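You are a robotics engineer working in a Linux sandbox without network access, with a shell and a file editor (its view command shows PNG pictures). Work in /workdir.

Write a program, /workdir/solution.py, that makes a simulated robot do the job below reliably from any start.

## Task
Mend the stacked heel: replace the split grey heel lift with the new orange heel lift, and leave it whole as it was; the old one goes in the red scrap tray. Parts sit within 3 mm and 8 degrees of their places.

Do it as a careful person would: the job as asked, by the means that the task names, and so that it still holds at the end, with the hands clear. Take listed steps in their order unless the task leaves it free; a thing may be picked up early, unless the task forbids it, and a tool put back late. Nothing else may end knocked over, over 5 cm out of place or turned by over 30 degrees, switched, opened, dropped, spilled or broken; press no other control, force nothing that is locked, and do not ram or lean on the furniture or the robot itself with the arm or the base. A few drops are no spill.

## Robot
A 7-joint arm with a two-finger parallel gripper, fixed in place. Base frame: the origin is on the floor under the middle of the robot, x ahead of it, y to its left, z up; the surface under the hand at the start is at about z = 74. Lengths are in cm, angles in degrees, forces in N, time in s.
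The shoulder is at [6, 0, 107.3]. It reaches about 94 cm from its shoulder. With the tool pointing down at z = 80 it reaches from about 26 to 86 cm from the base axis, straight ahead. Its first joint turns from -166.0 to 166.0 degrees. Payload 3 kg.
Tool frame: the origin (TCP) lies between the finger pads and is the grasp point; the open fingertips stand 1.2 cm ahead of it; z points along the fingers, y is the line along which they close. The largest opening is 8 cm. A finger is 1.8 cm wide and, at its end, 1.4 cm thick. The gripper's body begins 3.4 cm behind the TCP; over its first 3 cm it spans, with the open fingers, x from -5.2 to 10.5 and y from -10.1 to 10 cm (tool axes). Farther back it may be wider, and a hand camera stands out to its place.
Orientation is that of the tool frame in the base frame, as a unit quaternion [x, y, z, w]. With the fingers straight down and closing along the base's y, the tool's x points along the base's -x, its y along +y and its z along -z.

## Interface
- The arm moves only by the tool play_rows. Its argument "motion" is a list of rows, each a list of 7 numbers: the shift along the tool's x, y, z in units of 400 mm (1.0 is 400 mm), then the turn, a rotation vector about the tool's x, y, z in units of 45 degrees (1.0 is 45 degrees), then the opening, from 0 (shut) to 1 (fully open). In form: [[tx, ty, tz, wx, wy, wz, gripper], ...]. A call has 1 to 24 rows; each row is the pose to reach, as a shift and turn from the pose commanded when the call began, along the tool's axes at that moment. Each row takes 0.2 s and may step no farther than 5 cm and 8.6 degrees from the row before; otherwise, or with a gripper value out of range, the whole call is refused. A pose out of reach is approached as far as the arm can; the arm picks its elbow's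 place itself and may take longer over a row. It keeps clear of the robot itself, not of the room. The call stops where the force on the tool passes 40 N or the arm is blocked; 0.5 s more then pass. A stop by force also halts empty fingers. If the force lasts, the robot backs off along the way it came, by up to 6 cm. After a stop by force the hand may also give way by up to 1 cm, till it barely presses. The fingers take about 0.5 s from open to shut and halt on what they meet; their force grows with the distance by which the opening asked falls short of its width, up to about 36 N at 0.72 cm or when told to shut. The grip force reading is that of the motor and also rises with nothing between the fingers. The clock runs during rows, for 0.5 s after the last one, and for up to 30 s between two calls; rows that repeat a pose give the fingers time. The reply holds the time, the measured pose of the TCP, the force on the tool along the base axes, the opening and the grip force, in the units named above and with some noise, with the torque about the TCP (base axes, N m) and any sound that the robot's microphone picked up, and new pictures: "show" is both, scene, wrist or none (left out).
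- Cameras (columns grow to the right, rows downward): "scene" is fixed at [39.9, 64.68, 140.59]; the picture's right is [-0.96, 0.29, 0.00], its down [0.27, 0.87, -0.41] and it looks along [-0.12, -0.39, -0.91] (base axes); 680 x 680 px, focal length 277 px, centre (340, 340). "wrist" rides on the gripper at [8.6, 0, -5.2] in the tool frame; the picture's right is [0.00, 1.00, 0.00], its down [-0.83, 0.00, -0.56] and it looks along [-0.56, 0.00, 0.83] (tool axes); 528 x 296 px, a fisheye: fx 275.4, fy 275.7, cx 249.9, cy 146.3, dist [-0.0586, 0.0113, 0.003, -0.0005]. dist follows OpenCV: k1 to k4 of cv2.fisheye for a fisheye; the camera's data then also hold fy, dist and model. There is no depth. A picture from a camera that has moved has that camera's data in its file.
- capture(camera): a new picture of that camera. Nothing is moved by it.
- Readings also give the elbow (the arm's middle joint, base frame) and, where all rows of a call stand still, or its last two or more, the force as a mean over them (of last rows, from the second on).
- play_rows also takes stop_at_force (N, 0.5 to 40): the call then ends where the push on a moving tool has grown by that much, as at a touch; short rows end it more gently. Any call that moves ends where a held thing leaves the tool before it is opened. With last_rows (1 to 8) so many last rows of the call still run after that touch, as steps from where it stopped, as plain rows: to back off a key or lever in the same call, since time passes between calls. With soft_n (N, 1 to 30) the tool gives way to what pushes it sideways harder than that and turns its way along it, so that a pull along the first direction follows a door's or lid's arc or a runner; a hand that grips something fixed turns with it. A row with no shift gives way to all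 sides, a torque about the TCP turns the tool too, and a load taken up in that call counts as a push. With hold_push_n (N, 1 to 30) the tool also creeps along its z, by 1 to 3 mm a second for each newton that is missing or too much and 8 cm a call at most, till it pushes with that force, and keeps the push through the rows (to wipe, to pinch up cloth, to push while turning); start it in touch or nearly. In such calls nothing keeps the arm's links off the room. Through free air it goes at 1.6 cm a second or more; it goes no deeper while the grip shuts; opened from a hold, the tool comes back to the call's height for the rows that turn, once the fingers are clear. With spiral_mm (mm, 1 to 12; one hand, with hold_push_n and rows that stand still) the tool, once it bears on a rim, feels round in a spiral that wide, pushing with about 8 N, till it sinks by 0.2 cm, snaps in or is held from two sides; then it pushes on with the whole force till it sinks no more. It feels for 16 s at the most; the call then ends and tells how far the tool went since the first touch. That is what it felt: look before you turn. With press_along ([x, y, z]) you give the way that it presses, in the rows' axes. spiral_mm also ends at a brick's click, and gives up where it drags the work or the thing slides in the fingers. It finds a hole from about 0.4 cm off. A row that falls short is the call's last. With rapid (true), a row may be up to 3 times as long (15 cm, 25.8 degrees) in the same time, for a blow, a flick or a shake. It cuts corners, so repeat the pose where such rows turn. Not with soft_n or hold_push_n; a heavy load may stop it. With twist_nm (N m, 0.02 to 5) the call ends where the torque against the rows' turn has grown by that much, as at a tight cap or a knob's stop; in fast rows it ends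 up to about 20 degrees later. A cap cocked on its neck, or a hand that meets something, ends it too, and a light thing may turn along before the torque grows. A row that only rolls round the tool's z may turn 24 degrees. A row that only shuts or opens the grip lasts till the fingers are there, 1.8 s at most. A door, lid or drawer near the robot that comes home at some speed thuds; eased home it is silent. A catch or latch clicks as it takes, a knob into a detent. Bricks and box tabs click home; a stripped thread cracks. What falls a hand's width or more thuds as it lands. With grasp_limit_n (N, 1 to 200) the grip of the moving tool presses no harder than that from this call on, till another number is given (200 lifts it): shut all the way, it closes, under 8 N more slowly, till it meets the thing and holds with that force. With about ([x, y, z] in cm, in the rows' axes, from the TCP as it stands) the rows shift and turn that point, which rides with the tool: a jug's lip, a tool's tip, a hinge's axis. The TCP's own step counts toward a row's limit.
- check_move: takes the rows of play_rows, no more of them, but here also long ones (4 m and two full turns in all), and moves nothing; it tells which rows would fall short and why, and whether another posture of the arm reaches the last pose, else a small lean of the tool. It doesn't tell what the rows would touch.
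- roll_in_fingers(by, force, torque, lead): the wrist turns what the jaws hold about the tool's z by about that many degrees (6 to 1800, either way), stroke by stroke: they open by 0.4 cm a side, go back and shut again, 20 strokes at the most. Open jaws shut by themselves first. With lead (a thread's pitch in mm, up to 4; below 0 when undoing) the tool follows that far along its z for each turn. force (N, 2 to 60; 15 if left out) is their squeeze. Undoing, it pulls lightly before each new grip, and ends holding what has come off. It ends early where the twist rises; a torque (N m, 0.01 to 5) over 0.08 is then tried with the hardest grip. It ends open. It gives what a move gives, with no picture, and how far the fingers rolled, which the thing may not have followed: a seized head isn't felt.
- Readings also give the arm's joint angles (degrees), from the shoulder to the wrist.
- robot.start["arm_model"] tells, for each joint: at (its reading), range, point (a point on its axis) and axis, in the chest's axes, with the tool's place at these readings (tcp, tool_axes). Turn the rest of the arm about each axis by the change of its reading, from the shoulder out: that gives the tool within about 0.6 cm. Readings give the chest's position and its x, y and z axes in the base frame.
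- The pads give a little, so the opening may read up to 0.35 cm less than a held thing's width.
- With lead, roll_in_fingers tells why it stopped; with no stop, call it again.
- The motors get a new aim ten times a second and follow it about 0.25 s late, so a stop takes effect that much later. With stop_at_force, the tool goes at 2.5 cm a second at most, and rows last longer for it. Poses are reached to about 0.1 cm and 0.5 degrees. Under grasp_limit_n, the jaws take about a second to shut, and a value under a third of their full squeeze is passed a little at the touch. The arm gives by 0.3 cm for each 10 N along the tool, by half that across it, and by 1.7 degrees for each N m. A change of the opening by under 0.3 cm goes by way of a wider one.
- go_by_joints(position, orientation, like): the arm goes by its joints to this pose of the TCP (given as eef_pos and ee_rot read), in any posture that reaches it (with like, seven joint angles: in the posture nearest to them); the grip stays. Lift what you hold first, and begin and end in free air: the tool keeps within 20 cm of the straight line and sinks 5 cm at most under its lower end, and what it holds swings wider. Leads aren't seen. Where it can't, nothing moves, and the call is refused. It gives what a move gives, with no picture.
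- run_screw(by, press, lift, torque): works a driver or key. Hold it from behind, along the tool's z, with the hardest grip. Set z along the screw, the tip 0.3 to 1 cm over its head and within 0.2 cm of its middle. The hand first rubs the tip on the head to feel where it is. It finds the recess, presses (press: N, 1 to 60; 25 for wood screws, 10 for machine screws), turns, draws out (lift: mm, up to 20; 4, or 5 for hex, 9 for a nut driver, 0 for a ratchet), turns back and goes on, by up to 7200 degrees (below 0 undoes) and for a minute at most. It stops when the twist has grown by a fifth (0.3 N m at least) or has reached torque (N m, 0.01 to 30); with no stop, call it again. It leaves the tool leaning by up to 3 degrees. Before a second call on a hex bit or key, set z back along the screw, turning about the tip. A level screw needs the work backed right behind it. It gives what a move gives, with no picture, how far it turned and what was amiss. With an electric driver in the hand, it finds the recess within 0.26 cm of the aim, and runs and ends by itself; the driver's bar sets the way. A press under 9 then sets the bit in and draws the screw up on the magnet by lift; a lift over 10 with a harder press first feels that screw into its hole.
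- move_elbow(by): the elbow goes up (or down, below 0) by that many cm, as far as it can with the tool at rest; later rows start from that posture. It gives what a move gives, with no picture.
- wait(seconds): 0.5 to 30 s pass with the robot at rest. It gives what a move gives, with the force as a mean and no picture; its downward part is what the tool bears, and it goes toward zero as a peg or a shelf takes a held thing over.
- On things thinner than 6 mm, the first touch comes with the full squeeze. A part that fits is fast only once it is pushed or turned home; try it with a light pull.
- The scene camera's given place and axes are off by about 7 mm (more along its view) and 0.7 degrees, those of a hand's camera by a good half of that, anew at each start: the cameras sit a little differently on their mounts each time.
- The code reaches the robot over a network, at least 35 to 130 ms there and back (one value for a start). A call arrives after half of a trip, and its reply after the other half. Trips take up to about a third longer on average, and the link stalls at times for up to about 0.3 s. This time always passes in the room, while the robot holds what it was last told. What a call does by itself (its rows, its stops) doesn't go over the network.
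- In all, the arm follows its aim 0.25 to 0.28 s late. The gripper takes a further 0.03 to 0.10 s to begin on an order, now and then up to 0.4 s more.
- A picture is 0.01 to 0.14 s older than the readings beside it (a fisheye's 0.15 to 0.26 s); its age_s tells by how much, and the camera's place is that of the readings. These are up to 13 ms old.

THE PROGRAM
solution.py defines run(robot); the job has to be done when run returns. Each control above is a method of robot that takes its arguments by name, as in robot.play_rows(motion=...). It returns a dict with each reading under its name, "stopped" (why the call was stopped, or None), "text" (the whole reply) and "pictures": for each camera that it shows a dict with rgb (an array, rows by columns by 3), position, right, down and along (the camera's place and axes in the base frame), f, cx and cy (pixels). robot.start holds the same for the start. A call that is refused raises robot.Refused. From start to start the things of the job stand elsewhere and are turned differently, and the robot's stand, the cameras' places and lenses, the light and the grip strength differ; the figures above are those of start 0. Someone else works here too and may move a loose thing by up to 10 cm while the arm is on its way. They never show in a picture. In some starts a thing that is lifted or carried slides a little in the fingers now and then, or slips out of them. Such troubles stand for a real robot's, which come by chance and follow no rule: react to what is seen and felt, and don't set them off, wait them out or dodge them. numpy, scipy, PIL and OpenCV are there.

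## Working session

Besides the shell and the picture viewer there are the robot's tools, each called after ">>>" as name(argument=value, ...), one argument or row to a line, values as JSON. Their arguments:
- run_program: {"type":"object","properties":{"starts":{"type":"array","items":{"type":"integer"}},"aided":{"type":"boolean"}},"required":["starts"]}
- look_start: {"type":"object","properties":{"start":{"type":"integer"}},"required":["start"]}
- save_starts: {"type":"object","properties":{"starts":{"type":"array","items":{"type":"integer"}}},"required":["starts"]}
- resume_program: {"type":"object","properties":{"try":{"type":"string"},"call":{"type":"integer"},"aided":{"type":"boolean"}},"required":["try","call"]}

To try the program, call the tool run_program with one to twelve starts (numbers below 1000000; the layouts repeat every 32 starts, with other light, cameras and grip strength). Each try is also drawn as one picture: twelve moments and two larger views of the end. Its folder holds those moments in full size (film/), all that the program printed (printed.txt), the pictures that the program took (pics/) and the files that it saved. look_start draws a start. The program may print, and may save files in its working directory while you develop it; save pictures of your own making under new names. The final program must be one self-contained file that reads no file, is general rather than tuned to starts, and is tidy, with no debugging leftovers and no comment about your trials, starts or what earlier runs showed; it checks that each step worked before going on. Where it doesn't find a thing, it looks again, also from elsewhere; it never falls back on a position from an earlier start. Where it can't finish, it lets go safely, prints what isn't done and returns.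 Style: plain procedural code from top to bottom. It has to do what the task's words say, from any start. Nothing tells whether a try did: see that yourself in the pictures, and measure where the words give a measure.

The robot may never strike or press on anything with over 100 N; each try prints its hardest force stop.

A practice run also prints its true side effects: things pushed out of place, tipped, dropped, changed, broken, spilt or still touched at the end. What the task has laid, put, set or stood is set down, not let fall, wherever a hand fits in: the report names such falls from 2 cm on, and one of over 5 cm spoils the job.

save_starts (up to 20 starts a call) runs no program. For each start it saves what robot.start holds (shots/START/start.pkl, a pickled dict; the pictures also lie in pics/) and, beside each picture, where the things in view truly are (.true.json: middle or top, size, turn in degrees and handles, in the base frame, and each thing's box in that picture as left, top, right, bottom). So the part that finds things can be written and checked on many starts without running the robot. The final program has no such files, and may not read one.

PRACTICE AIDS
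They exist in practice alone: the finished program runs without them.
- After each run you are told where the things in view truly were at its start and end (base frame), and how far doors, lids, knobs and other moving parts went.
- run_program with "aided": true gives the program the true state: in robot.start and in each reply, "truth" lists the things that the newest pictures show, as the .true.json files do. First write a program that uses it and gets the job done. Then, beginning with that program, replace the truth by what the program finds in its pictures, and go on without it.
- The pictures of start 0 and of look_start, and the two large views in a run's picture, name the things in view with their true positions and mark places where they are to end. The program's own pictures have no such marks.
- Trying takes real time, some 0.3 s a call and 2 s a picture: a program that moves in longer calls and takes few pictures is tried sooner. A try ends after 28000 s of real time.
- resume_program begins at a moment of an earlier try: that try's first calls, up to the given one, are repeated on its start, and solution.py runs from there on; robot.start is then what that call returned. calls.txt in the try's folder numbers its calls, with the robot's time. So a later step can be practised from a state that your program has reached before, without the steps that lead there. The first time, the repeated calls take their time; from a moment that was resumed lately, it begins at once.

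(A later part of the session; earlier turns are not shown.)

View /workdir/v/m0.png

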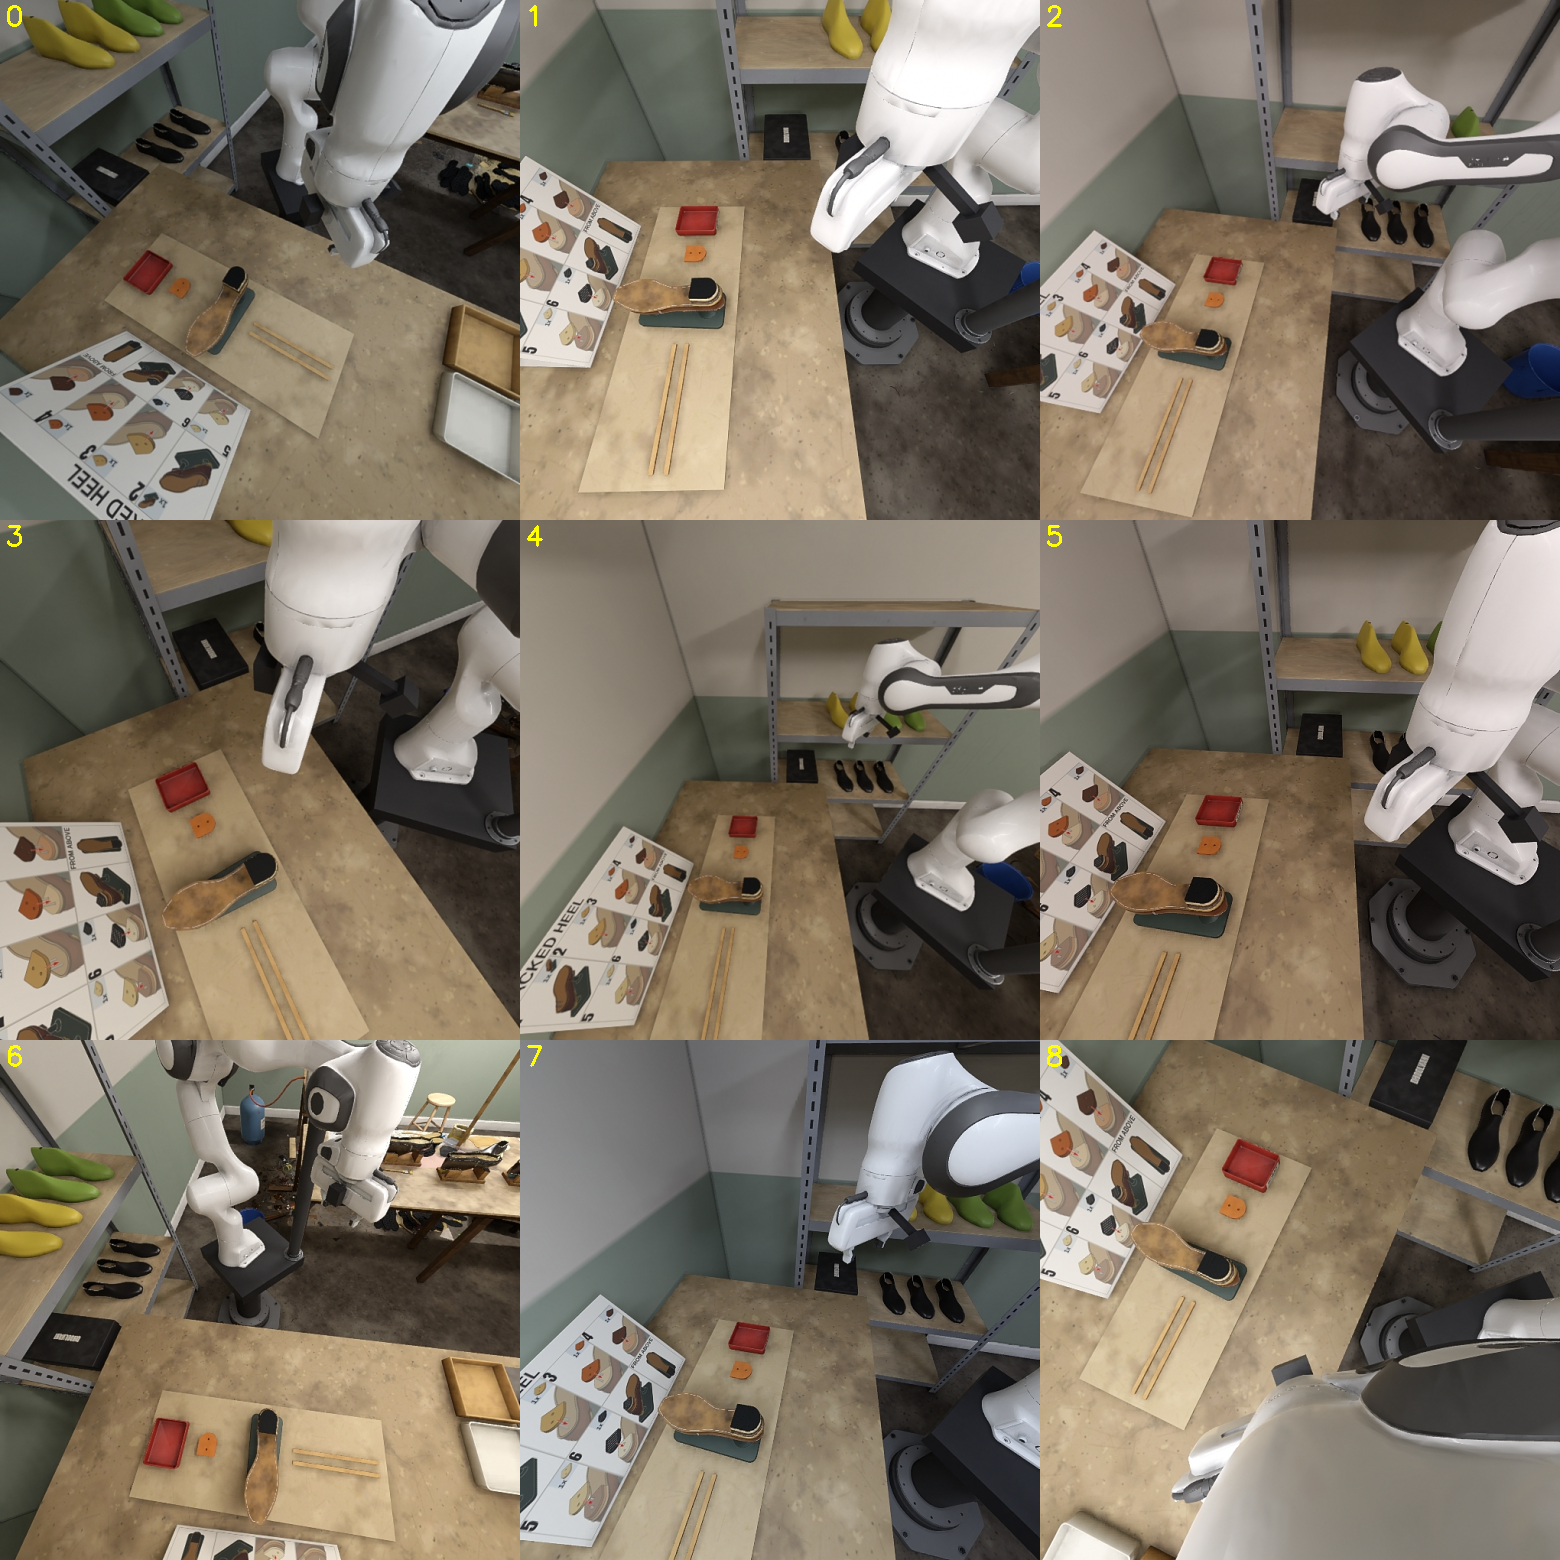

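View /workdir/v/m1.png

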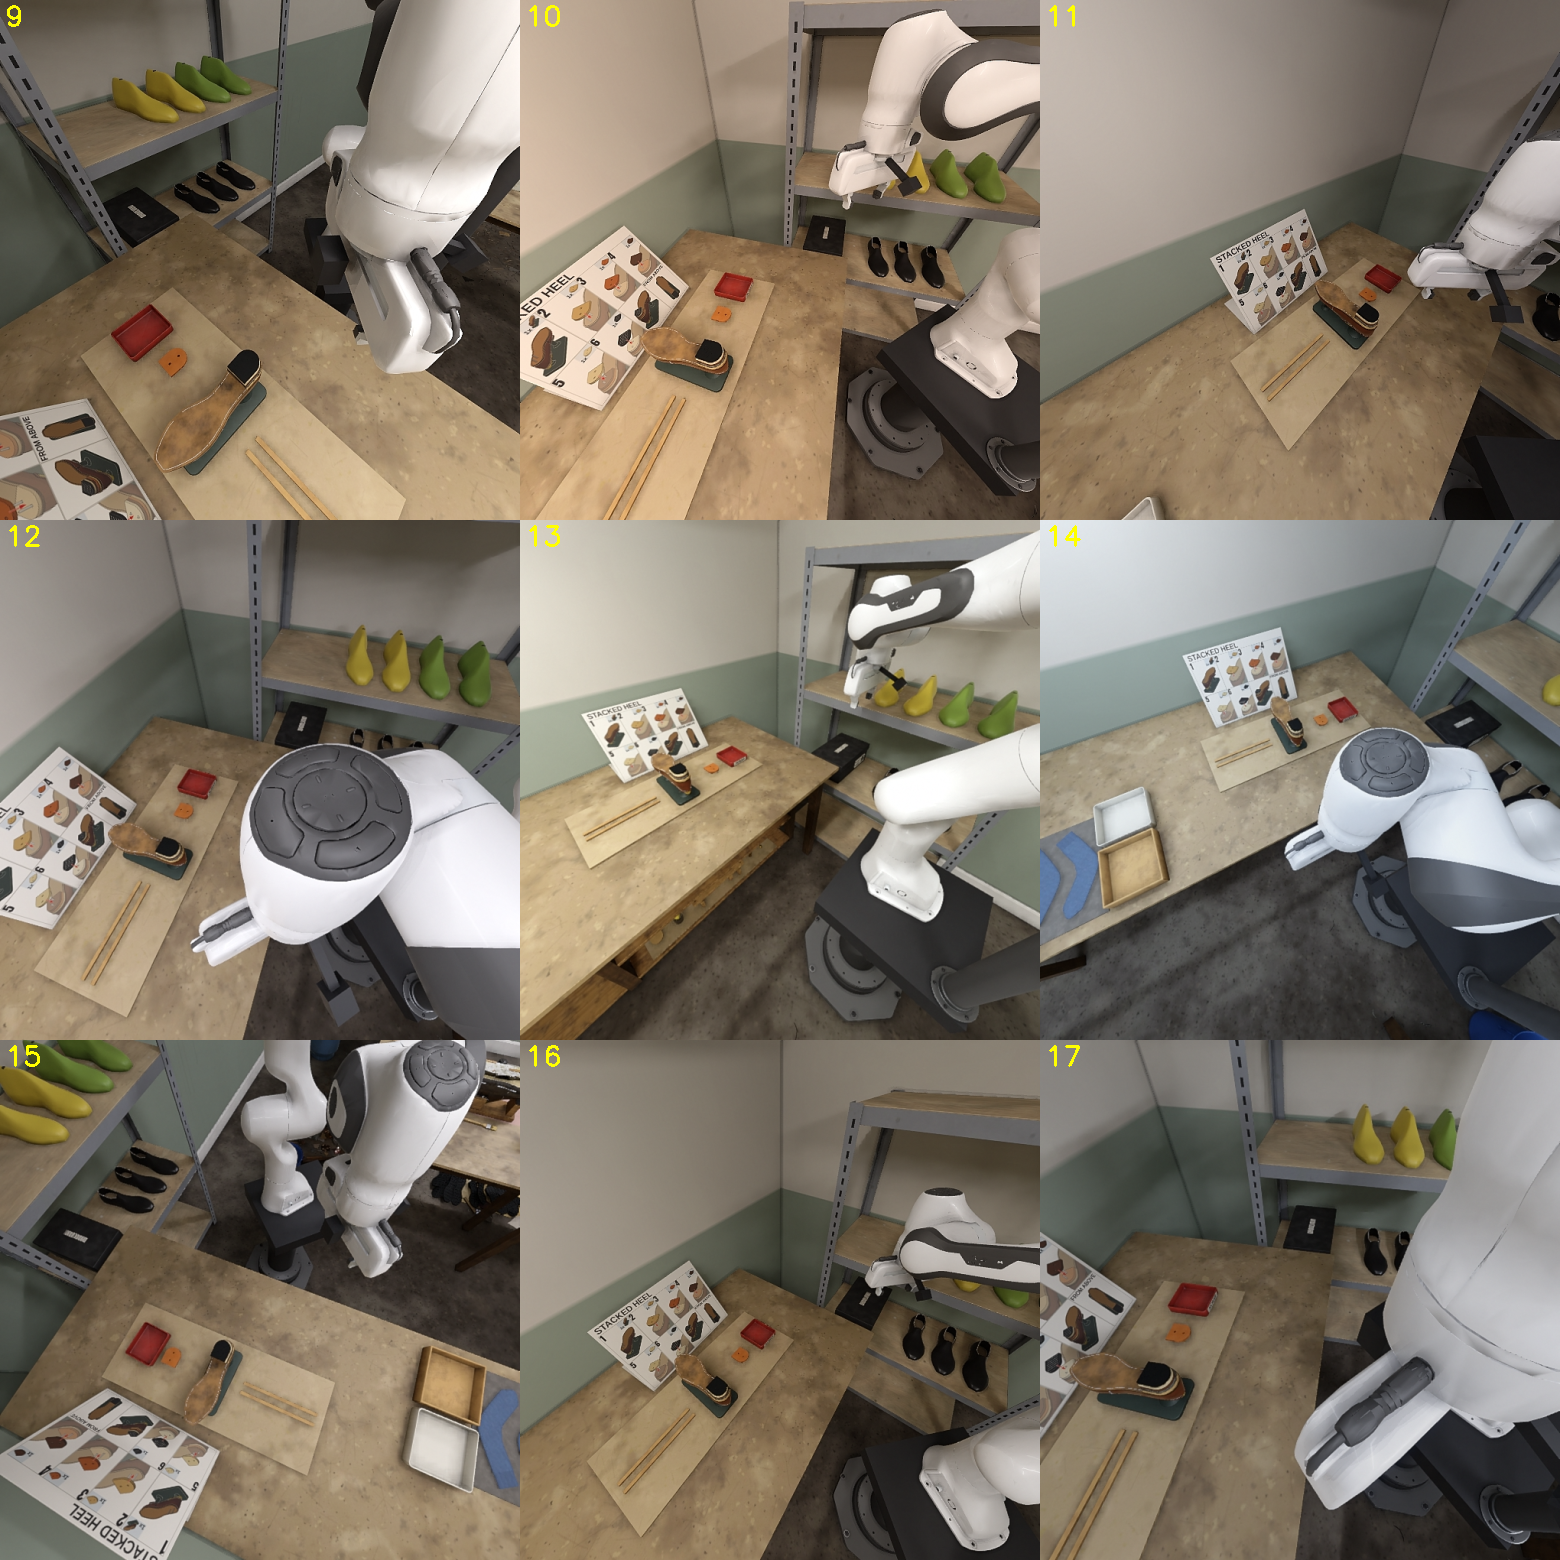

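```bash
cd /workdir; cat > base.py <<'EOF'
import numpy as np, cv2, pickle
from scipy.spatial.transform import Rotation as Rot

S = {}

def down(yaw, lean=0.0):
    return Rot.from_euler('z', yaw, degrees=True) * Rot.from_euler('y', 180 + lean, degrees=True)

def note(r):
    S['r'] = r
    S['p'] = np.array(r['eef_pos'], float)
    S['R'] = Rot.from_quat(r['ee_rot'])
    return r

def begin(robot):
    S['robot'] = robot
    note(robot.start)
    S['cp'], S['cR'] = S['p'].copy(), S['R']
    S['g'] = min(1.0, robot.start['width'] / 8)

def move(p, R=None, g=None, step=4.0, hold=0, **kw):
    p = np.array(p, float)
    R = S['cR'] if R is None else R
    g = S['g'] if g is None else g
    while True:
        d = S['cR'].inv().apply(p - S['cp'])
        w = (S['cR'].inv() * R).as_rotvec(degrees=True)
        n = max(1, int(np.ceil(np.linalg.norm(d) / step)), int(np.ceil(np.linalg.norm(w) / 7.5)))
        m = min(n, 24 - hold)
        rows = [[*(d * k / n / 40), *(w * k / n / 45), g] for k in range(1, m + 1)]
        rows += [rows[-1]] * hold
        r = note(S['robot'].play_rows(motion=[[float(x) for x in q] for q in rows], **kw))
        S['g'] = g
        if r['stopped']:
            S['cp'], S['cR'] = S['p'].copy(), S['R']
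            return r
        S['cp'] = S['cp'] + S['cR'].apply(d * m / n)
        S['cR'] = S['cR'] * Rot.from_rotvec(w * m / n, degrees=True)
        if m == n:
            return r

def show(tag):
    r = S['r']
    print(tag, 't', r['time_s'], 'p', r['eef_pos'], 'cp', S['cp'].round(2), 'F', r['contact_force'], 'M', r['moment'], 'w', r['width'], 'gf', r['gripper_force'], 'stop', r['stopped'], 'rot', (S['R']*S['cR'].inv()).as_rotvec(degrees=True).round(2))

def snap(name, cam='wrist'):
    r = S['robot'].capture(camera=cam)
    pickle.dump(r, open(name + '.pkl', 'wb'))
    return r
EOF
cat > body.py <<'EOF'
def run(robot):
    begin(robot)
    T = {t['name']: t for t in robot.start['truth']}
    print(robot.start['truth'])
    top = T['rubber top piece']; yaw = top['yaw']
    c = np.array(top['centre']); R = down(yaw)
    u = np.array([np.cos(np.radians(yaw)), np.sin(np.radians(yaw)), 0]); v = np.array([-u[1], u[0], 0]); z = np.array([0, 0, 1.])
    move(c + 14 * z - 4*u, R, hold=2); show('a'); print(S['r']['text']); r = snap('a'); print(r['text'], r.keys(), {k: x for k, x in r['pictures']['wrist'].items() if k != 'rgb'})
    move(c + 3 * z, R, hold=2); show('b'); snap('b')
    move(c + 3 * z, down(yaw + 80), hold=2); show('c'); snap('c')
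    move(c + 3 * z, down(yaw - 80), hold=2); show('d'); snap('d')
    move(c + 8 * z, R)
    o = np.array(T['new orange heel lift']['centre'])
    move([o[0], o[1], c[2] + 8], R); snap('e')
    move(o + 3 * z, R, hold=2); show('f'); snap('f')
    move(o + 3 * z, down(yaw, -25), hold=2); show('g'); snap('g')
    move([o[0], o[1], c[2] + 8], R)
    q = c + 9 * u + 22 * v
    move([q[0], q[1], c[2] + 8], R); snap('h')
    move([q[0], q[1], 80], R, hold=2); show('i'); snap('i')
    move([q[0], q[1], c[2] + 8], R)
EOF
cat base.py body.py > solution.py
```

```text
(no output)
```

>>> run_program(
  starts=[0],
  aided=true,
)

```text
start 0: the program ran to its end; ended at 31 s after 21 calls; force stops 0; side effects: none; picture: runs/003_start0/film.png
truly, at the start (base frame, cm): beige heel lift middle [40.4, 46.1, 86.3], turned 45.0 degrees; new orange heel lift middle [58.1, 39.8, 76.0], turned 45.0 degrees; brown heel lift middle [40.5, 46.2, 87.7], turned 45.0 degrees; cream heel lift middle [40.5, 46.2, 88.4], turned 45.0 degrees; rubber top piece middle [40.6, 46.3, 89.3], turned 45.0 degrees; split grey heel lift middle [40.4, 46.1, 87.0], turned 45.0 degrees; scrap top [67.3, 32.0, 75.3], turned -45.0 degrees; heeling stand middle [46.8, 52.5, 82.1], turned 45.0 degrees; heel board middle [46.8, 52.5, 74.8], turned -45.0 degrees
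truly, at the end (base frame, cm): beige heel lift middle [40.4, 46.1, 86.3], turned 45.0 degrees; new orange heel lift middle [58.1, 39.8, 76.0], turned 45.0 degrees; brown heel lift middle [40.5, 46.2, 87.7], turned 45.0 degrees; cream heel lift middle [40.5, 46.2, 88.4], turned 45.0 degrees; rubber top piece middle [40.6, 46.3, 89.3], turned 45.0 degrees; split grey heel lift middle [40.4, 46.1, 87.0], turned 45.0 degrees; scrap top [67.3, 32.0, 75.3], turned -45.0 degrees; heeling stand middle [46.8, 52.5, 82.1], turned 45.0 degrees; heel board middle [46.8, 52.5, 74.8], turned -45.0 degrees; heel leaflet middle [67.4, 69.8, 87.3], turned -44.0 degrees
ilt': 0, 'foot_top_z': [88.1, 88.8]}, {'name': 'rubber top piece', 'centre': [40.6, 46.3, 89.3], 'size': [5.6, 4.7, 0.9], 'yaw': 45.0, 'tilt': 0, 'foot_top_z': [88.8, 89.7]}, {'name': 'split grey heel lift', 'centre': [40.4, 46.1, 87.0], 'size': [5.9, 5.5, 0.7], 'yaw': 45.0, 'tilt': 0, 'foot_top_z': [86.7, 87.4]}, {'name': 'scrap', 'top': [67.3, 32.0, 75.3], 'size': [9.4, 11.4], 'yaw': -45.0}, {'name': 'heeling stand', 'centre': [46.8, 52.5, 82.1], 'size': [24.4, 9.8, 14.3], 'yaw': 45.0, 'tilt': 0, 'foot_top_z': [74.9, 89.2]}, {'name': 'heel board', 'centre': [46.8, 52.5, 74.8], 'size': [72.0, 28.0, 1.7], 'yaw': -45.0, 'tilt': 0, 'foot_top_z': [74.0, 75.7]}]
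a t 2.4 p [37.61, 43.58, 103.33] cp [ 37.77  43.47 103.3 ] F [-0.4, 0.6, 1.9] M [-0.01, -0.01, 0.0] w 7.99 gf 0.1 stop None rot [ 0.21  0.09 -0.08]
time_s: 2.4
eef_pos: [37.61, 43.58, 103.33]
ee_rot: [-0.382, 0.924, 0.002, 0.0]
contact_force: [-0.4, 0.6, 1.9]
mean force: [0.3, -0.12, -0.25]
moment: [-0.01, -0.01, 0.0]
width: 7.99
gripper_force: 0.1
joint angles: [61.5, 0.6, -7.6, 123.6, 0.3, 55.6, 8.8]
elbow: [10.81, 6.78, 138.85]
joints allow a turn about the tool's z of: [110.0, -210.0]
chest position: [-0.01, 0.0, 107.31]
chest axes: [[1.0, 0.0, 0.0], [0.0, 1.0, 0.0], [0.0, 0.0, 1.0]]
taken dict_keys(['stopped', 'text', 'taken', 'truth', 'pictures']) {'position': array([ 31.46,  37.35, 108.43]), 'right': array([-0.7065,  0.7077,  0.0032]), 'down': array([0.5856, 0.5821, 0.5641]), 'along': array([ 0.3974,  0.4004, -0.8257]), 'f': 275.4, 'cx': 249.9, 'cy': 146.3, 'fy': 275.7, 'dist': array([-0.0586,  0.0113,  0.003 , -0.0005]), 'model': 'fisheye', 'age_s': 0.194}
b t 4.0 p [40.27, 46.15, 92.17] cp [40.6 46.3 92.3] F [-0.5, 0.5, -0.4] M [-0.01, 0.03, -0.03] w 7.99 gf 0.1 stop None rot [ 0.21  0.09 -0.08]
c t 7.3 p [40.63, 46.34, 92.24] cp [40.6 46.3 92.3] F [-0.1, 0.6, -0.5] M [-0.03, 0.01, -0.02] w 7.99 gf 0.1 stop None rot [ 0.15 -0.21  0.08]
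d t 12.7 p [40.61, 46.33, 92.28] cp [40.6 46.3 92.3] F [-0.8, 0.4, 0.0] M [-0.04, 0.03, 0.02] w 7.99 gf 0.0 stop None rot [ 0.04 -0.25  0.2 ]
f t 19.3 p [58.16, 40.08, 79.07] cp [58.1 39.8 79. ] F [-0.9, -1.2, -0.4] M [-0.01, 0.02, 0.0] w 7.99 gf 0.0 stop None rot [-0.04  0.11  0.13]
g t 21.1 p [58.23, 39.84, 79.01] cp [58.1 39.8 79. ] F [-0.7, 0.1, 0.0] M [0.02, -0.01, 0.02] w 7.99 gf 0.1 stop None rot [0.1  0.01 0.21]
i t 29.1 p [31.57, 68.16, 80.23] cp [31.41 68.22 80.  ] F [0.4, -0.1, 1.2] M [0.0, 0.01, -0.05] w 7.99 gf 0.0 stop None rot [-0.    0.    0.03]
```

```bash
cd /workdir; ls -R runs/003_start0; cat runs/003_start0/calls.txt | cut -c1-200; ls
```

```text
runs/003_start0:
a.pkl
b.pkl
c.pkl
calls.txt
d.pkl
e.pkl
f.pkl
film
film.png
g.pkl
h.pkl
i.pkl
pics
printed.txt
solution.py

runs/003_start0/film:
00_0s.png
01_0s.png
02_7s.png
03_7s.png
04_13s.png
05_13s.png
06_19s.png
07_19s.png
08_26s.png
09_26s.png
10_31s.png
11_31s.png

runs/003_start0/pics:
000_scene.json
000_scene.png
000_wrist.json
000_wrist.png
002_wrist.json
002_wrist.png
004_wrist.json
004_wrist.png
007_wrist.json
007_wrist.png
010_wrist.json
010_wrist.png
013_wrist.json
013_wrist.png
016_wrist.json
016_wrist.png
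018_wrist.json
018_wrist.png
022_wrist.json
022_wrist.png
024_wrist.json
024_wrist.png
1 2.4 s play_rows
2 2.5 s capture
3 4.0 s play_rows
4 4.1 s capture
5 7.3 s play_rows
6 7.3 s capture
7 12.7 s play_rows
8 12.8 s capture
9 15.7 s play_rows
10 17.2 s play_rows
11 17.3 s capture
12 19.3 s play_rows
13 19.3 s capture
14 21.1 s play_rows
15 21.2 s capture
16 22.9 s play_rows
17 26.4 s play_rows
18 26.4 s capture
19 29.1 s play_rows
20 29.2 s capture
21 30.8 s play_rows
base.py
body.py
pics
runs
shots
solution.py
start0
v
```

```bash
cd /workdir; cat > mont.py <<'EOF'
import sys,pickle,cv2,numpy as np
def load(f):
    if f.endswith('.pkl'):
        r=pickle.load(open(f,'rb')); r=r.get('pictures',{'w':r}); return list(r.values())[-1]['rgb'][...,::-1].copy()
    return cv2.imread(f)
out=sys.argv[1]; cols=int(sys.argv[2]); sc=float(sys.argv[3]); ims=[]
for f in sys.argv[4:]:
    im=cv2.resize(load(f),None,fx=sc,fy=sc,interpolation=cv2.INTER_CUBIC); cv2.putText(im,f.split('/')[-1],(5,20),0,0.6,(0,255,255),2); ims.append(im)
while len(ims)%cols: ims.append(ims[0]*0)
cv2.imwrite(out,np.vstack([np.hstack(ims[i:i+cols]) for i in range(0,len(ims),cols)]))
EOF
python3 mont.py v/a.png 2 1.7 runs/003_start0/{a,b,c,d,e,f,g,i}.pkl
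```

```text
(no output)
```

View /workdir/v/a.png

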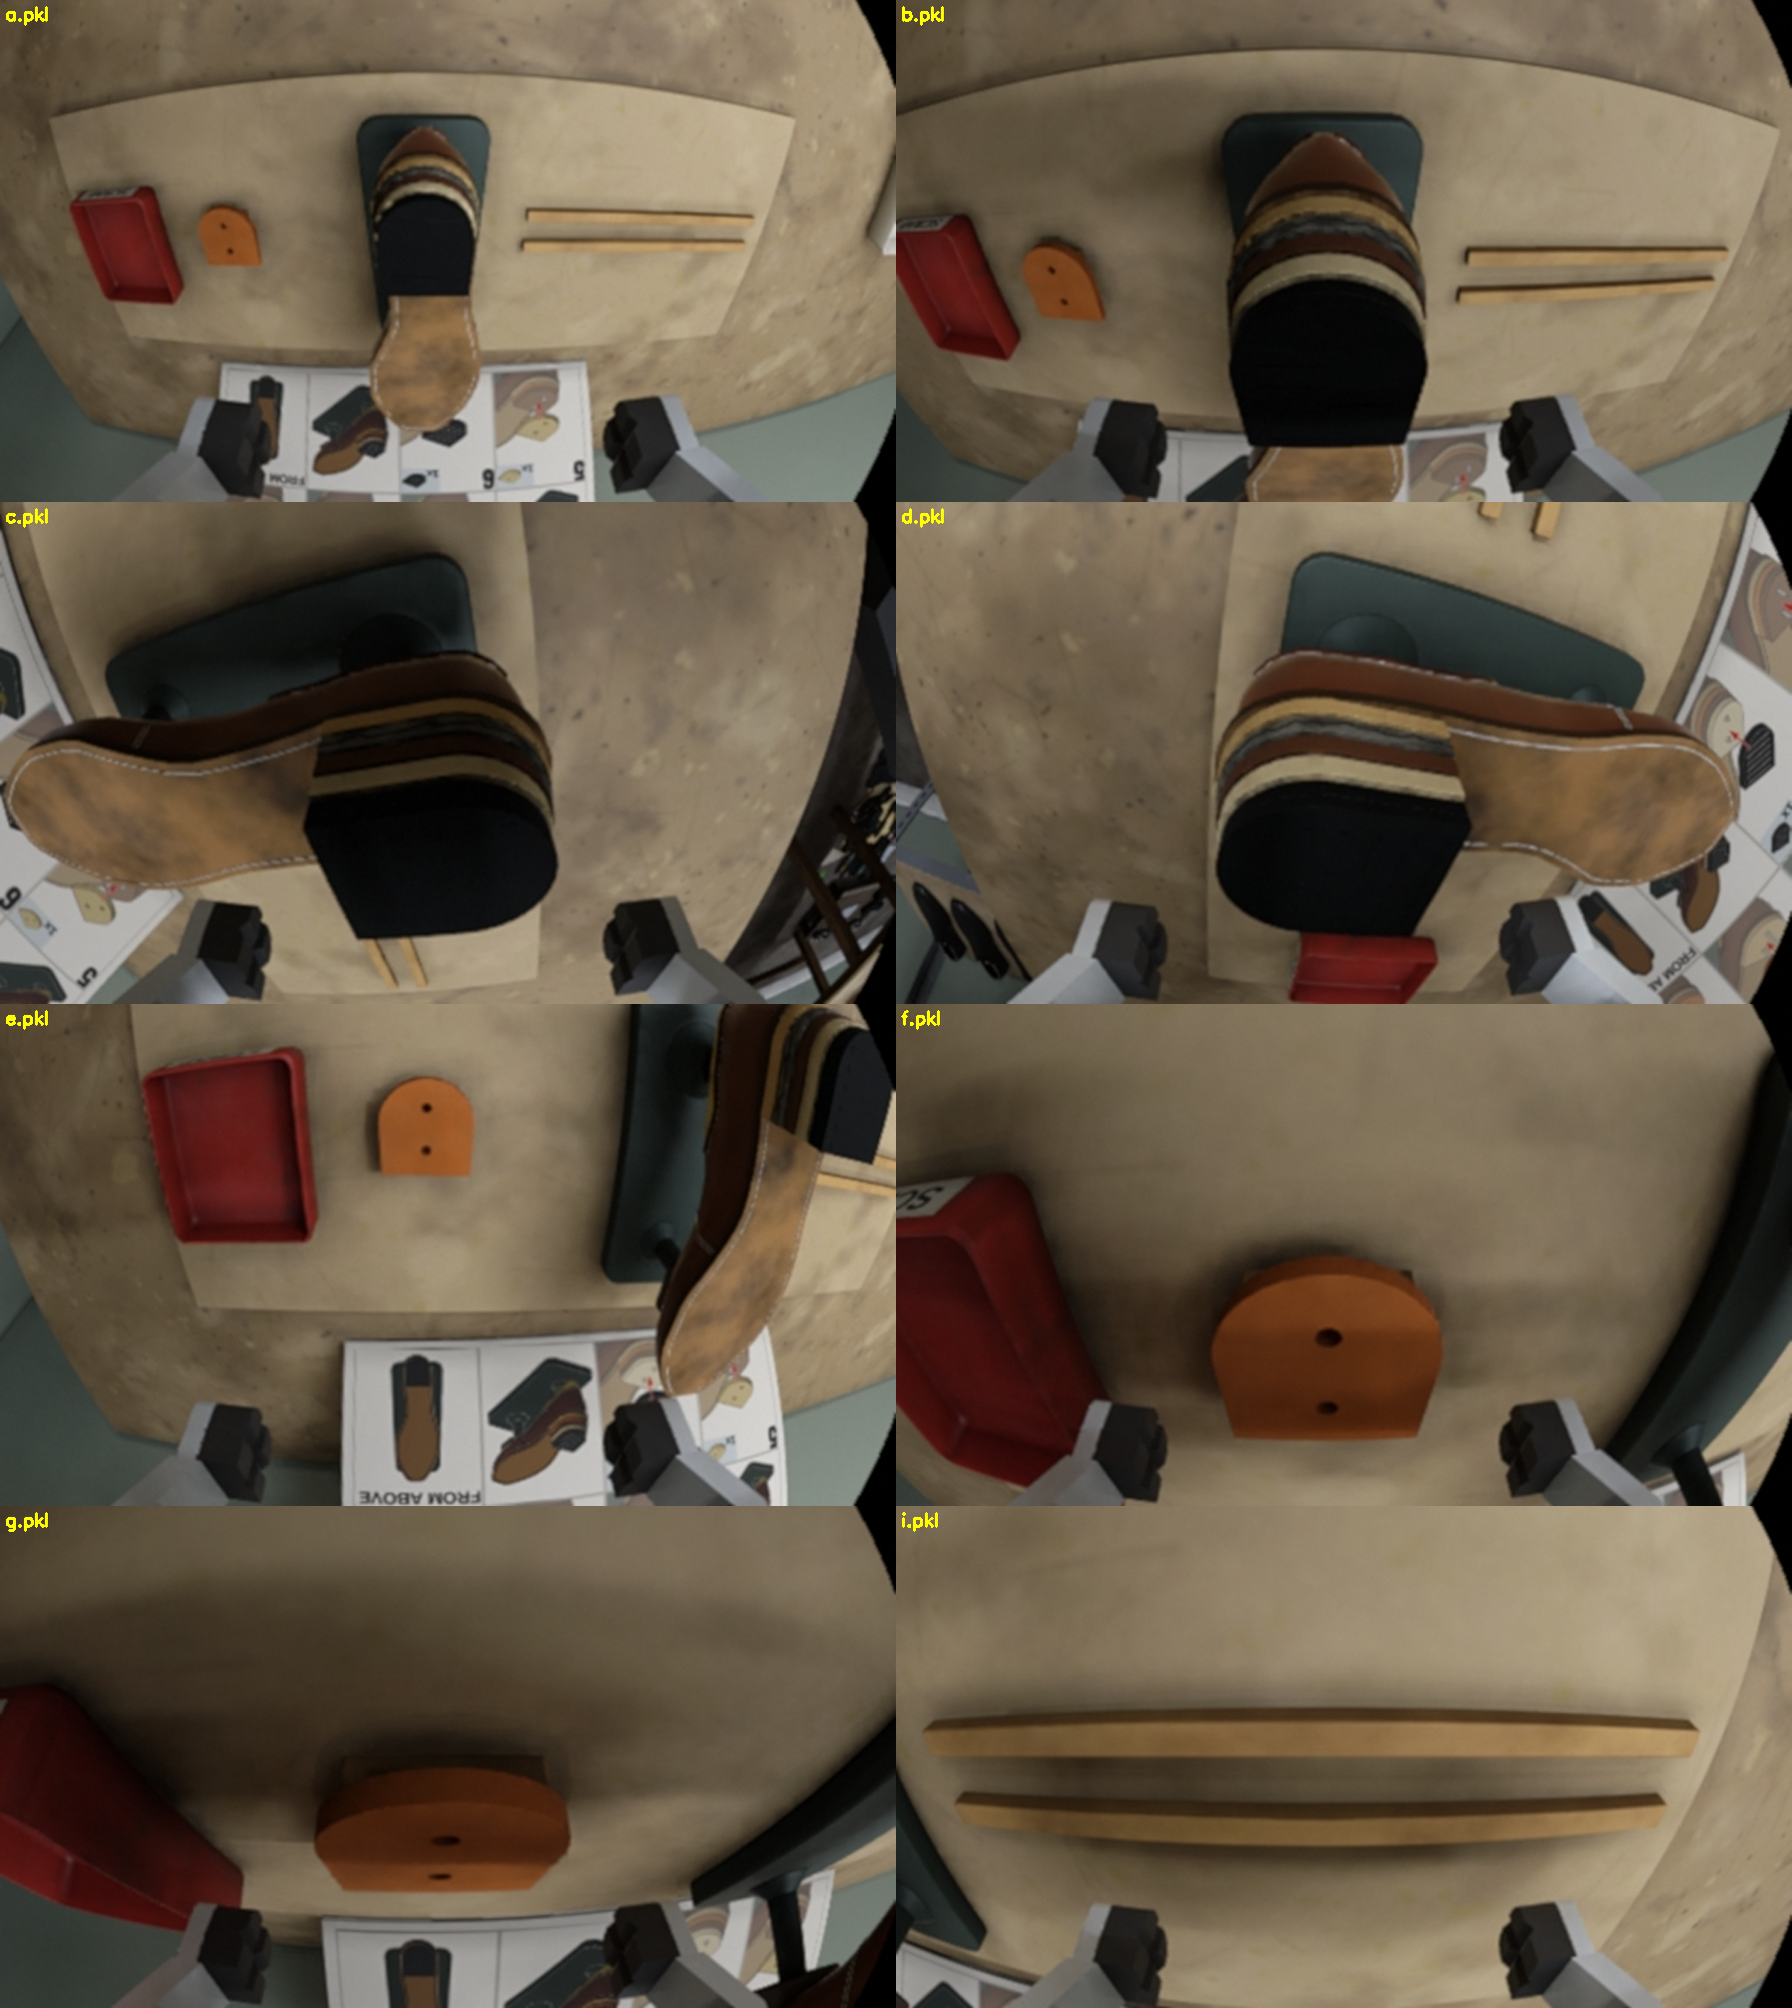

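```bash
cd /workdir; cat >> base.py <<'EOF'

def settle(p, R=None, tol=0.04, n=4):
    p = np.array(p, float)
    R = S['cR'] if R is None else R
    move(p, R, hold=2)
    for _ in range(n):
        e = p - S['p']; w = R * S['R'].inv()
        if np.linalg.norm(e) < tol and w.magnitude() < 0.004:
            break
        move(S['cp'] + e, w * S['cR'], hold=1)
        show('  settle')
EOF
cat > body.py <<'EOF'
def run(robot):
    begin(robot)
    T = {t['name']: t for t in robot.start['truth']}
    top = T['rubber top piece']; yaw = top['yaw']
    c = np.array(top['centre']); R = down(yaw)
    u = np.array([np.cos(np.radians(yaw)), np.sin(np.radians(yaw)), 0]); v = np.array([-u[1], u[0], 0]); z = np.array([0, 0, 1.])
    move(c + 14 * z - 4*u, R); show('a')
    for i in range(5):
        note(robot.wait(seconds=0.5)); show('w')
    move(c + 3 * z, R); show('b')
    for i in range(5):
        note(robot.wait(seconds=0.5)); show('w')
    names = ['rubber top piece', 'cream heel lift', 'brown heel lift', 'split grey heel lift']
    for k, nm in enumerate(names):
        t = T[nm]
        g = np.array([c[0], c[1], t['foot_top_z'][0] + 1.2 + 0.15]) + 0.3 * u
        move([c[0], c[1], 93], R, 0.9)
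        settle(g + 2 * z, R); snap(f'p{k}a')
        settle(g, R); show('at')
        move(S['cp'], g=0.0, hold=2, grasp_limit_n=25); show('shut'); snap(f'p{k}b')
        for j in range(6):
            move(S['cp'] + 0.15 * z, hold=2); show('lift'); print(S['r']['text'].split('\n')[-1], S['r'].get('mean force'))
        move([S['cp'][0], S['cp'][1], 93], step=1); show('up'); snap(f'p{k}c')
        if k == 3: break
        q = c + 9 * u + (15 + 7.5 * k) * v
        move([q[0], q[1], 94], R)
        settle([q[0], q[1], 78], R); snap(f'p{k}d')
        move([q[0], q[1], 76], step=0.3, stop_at_force=4); show('down'); print(S['r']['text'])
        move(S['cp'], g=0.85, hold=2); show('open')
        move([q[0], q[1], 80]); snap(f'p{k}e')
        move([q[0], q[1], 94])
    move(S['cp'] - 5 * u); snap('q1')
    move(S['cp'] + 5 * u + 5 * v); snap('q2')
EOF
cat base.py body.py > solution.py
```

```text
(no output)
```

>>> run_program(
  starts=[0],
  aided=true,
)

```text
start 0: the program ran to its end; ended at 145 s after 139 calls; force stops 0; side effects: hl worn is still touched; picture: runs/004_start0/film.png
truly, at the start (base frame, cm): beige heel lift middle [40.4, 46.1, 86.3], turned 45.0 degrees; new orange heel lift middle [58.1, 39.8, 76.0], turned 45.0 degrees; brown heel lift middle [40.5, 46.2, 87.7], turned 45.0 degrees; cream heel lift middle [40.5, 46.2, 88.4], turned 45.0 degrees; rubber top piece middle [40.6, 46.3, 89.3], turned 45.0 degrees; split grey heel lift middle [40.4, 46.1, 87.0], turned 45.0 degrees; scrap top [67.3, 32.0, 75.3], turned -45.0 degrees; heeling stand middle [46.8, 52.5, 82.1], turned 45.0 degrees; heel board middle [46.8, 52.5, 74.8], turned -45.0 degrees
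truly, at the end (base frame, cm): beige heel lift middle [40.4, 46.1, 86.3], turned 45.0 degrees; new orange heel lift middle [58.1, 39.8, 76.0], turned 45.0 degrees; brown heel lift middle [25.4, 73.6, 76.0], turned 46.0 degrees; cream heel lift middle [30.8, 68.4, 76.0], turned 45.0 degrees; rubber top piece middle [36.1, 62.8, 76.1], turned 45.0 degrees; split grey heel lift middle [37.0, 49.8, 92.2], turned 45.0 degrees; scrap top [67.3, 32.0, 75.3], turned -45.0 degrees; heeling stand middle [46.8, 52.5, 82.1], turned 45.0 degrees; heel board middle [46.8, 52.5, 74.8], turned -45.0 degrees; heel leaflet middle [67.4, 69.8, 87.3], turned -44.0 degrees; red scrap tray middle [67.3, 32.0, 76.3], turned -45.0 degrees
top None rot [ 0.09 -0.21 -0.39]
  settle t 128.9 p [40.82, 46.57, 88.05] cp [41.09 46.62 87.94] F [-0.9, -0.2, -0.3] M [-0.01, 0.0, -0.01] w 7.21 gf 0.0 stop None rot [ 0.19 -0.17 -0.16]
  settle t 129.8 p [40.79, 46.5, 88.04] cp [41.09 46.57 87.94] F [0.7, 0.1, 0.3] M [0.0, 0.0, 0.01] w 7.21 gf 0.2 stop None rot [-0.15  0.06 -0.23]
  settle t 130.8 p [40.89, 46.46, 88.07] cp [41.11 46.58 87.95] F [0.1, 0.1, 1.0] M [0.0, 0.01, 0.01] w 7.21 gf 0.0 stop None rot [ 0.06  0.15 -0.31]
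  settle t 131.8 p [40.76, 46.51, 88.05] cp [41.03 46.63 87.93] F [0.6, -0.5, 0.1] M [0.01, 0.03, -0.03] w 7.21 gf 0.1 stop None rot [ 0.09 -0.21 -0.39]
at t 131.8 p [40.76, 46.51, 88.05] cp [41.03 46.63 87.93] F [0.6, -0.5, 0.1] M [0.01, 0.03, -0.03] w 7.21 gf 0.1 stop None rot [ 0.09 -0.21 -0.39]
shut t 133.6 p [40.76, 46.51, 88.06] cp [41.03 46.63 87.93] F [-1.1, 0.5, 0.5] M [0.0, -0.01, 0.0] w 5.34 gf 23.3 stop None rot [ 0.09 -0.21 -0.39]
lift t 134.8 p [40.76, 46.52, 88.17] cp [41.03 46.63 88.08] F [-0.6, 0.5, -0.4] M [-0.05, 0.02, -0.01] w 5.34 gf 22.8 stop None rot [ 0.09 -0.21 -0.39]
chest axes: [[1.0, 0.0, 0.0], [0.0, 1.0, 0.0], [0.0, 0.0, 1.0]] [0.37, 0.04, -0.16]
lift t 136.0 p [40.77, 46.6, 88.37] cp [41.03 46.63 88.23] F [-0.8, -0.7, -0.1] M [0.02, 0.01, 0.02] w 5.34 gf 23.5 stop None rot [ 0.09 -0.21 -0.39]
chest axes: [[1.0, 0.0, 0.0], [0.0, 1.0, 0.0], [0.0, 0.0, 1.0]] [-0.04, -0.17, 0.21]
lift t 137.2 p [40.84, 46.56, 88.53] cp [41.03 46.63 88.38] F [-1.5, -1.4, -0.7] M [-0.02, 0.05, -0.01] w 5.34 gf 23.0 stop None rot [ 0.09 -0.21 -0.39]
chest axes: [[1.0, 0.0, 0.0], [0.0, 1.0, 0.0], [0.0, 0.0, 1.0]] [-1.22, -1.21, -0.8]
lift t 138.3 p [40.84, 46.55, 88.66] cp [41.03 46.63 88.53] F [0.1, -0.9, -0.7] M [0.02, -0.01, 0.01] w 5.34 gf 23.2 stop None rot [ 0.09 -0.21 -0.39]
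chest axes: [[1.0, 0.0, 0.0], [0.0, 1.0, 0.0], [0.0, 0.0, 1.0]] [-0.56, -0.88, -0.35]
lift t 139.5 p [40.84, 46.54, 88.87] cp [41.03 46.63 88.68] F [0.3, -0.7, -0.2] M [0.0, -0.02, 0.03] w 5.34 gf 23.1 stop None rot [ 0.09 -0.21 -0.39]
chest axes: [[1.0, 0.0, 0.0], [0.0, 1.0, 0.0], [0.0, 0.0, 1.0]] [-0.23, -0.31, 0.22]
lift t 140.7 p [40.83, 46.53, 88.98] cp [41.03 46.63 88.83] F [-1.5, 0.3, 0.3] M [-0.03, -0.03, 0.02] w 5.34 gf 23.0 stop None rot [ 0.09 -0.21 -0.39]
chest axes: [[1.0, 0.0, 0.0], [0.0, 1.0, 0.0], [0.0, 0.0, 1.0]] [-0.14, -0.28, -0.08]
up t 142.2 p [40.89, 46.38, 93.05] cp [41.03 46.63 93.  ] F [0.7, 0.0, -0.5] M [0.01, 0.02, -0.01] w 5.34 gf 22.8 stop None rot [ 0.09 -0.21 -0.39]
```

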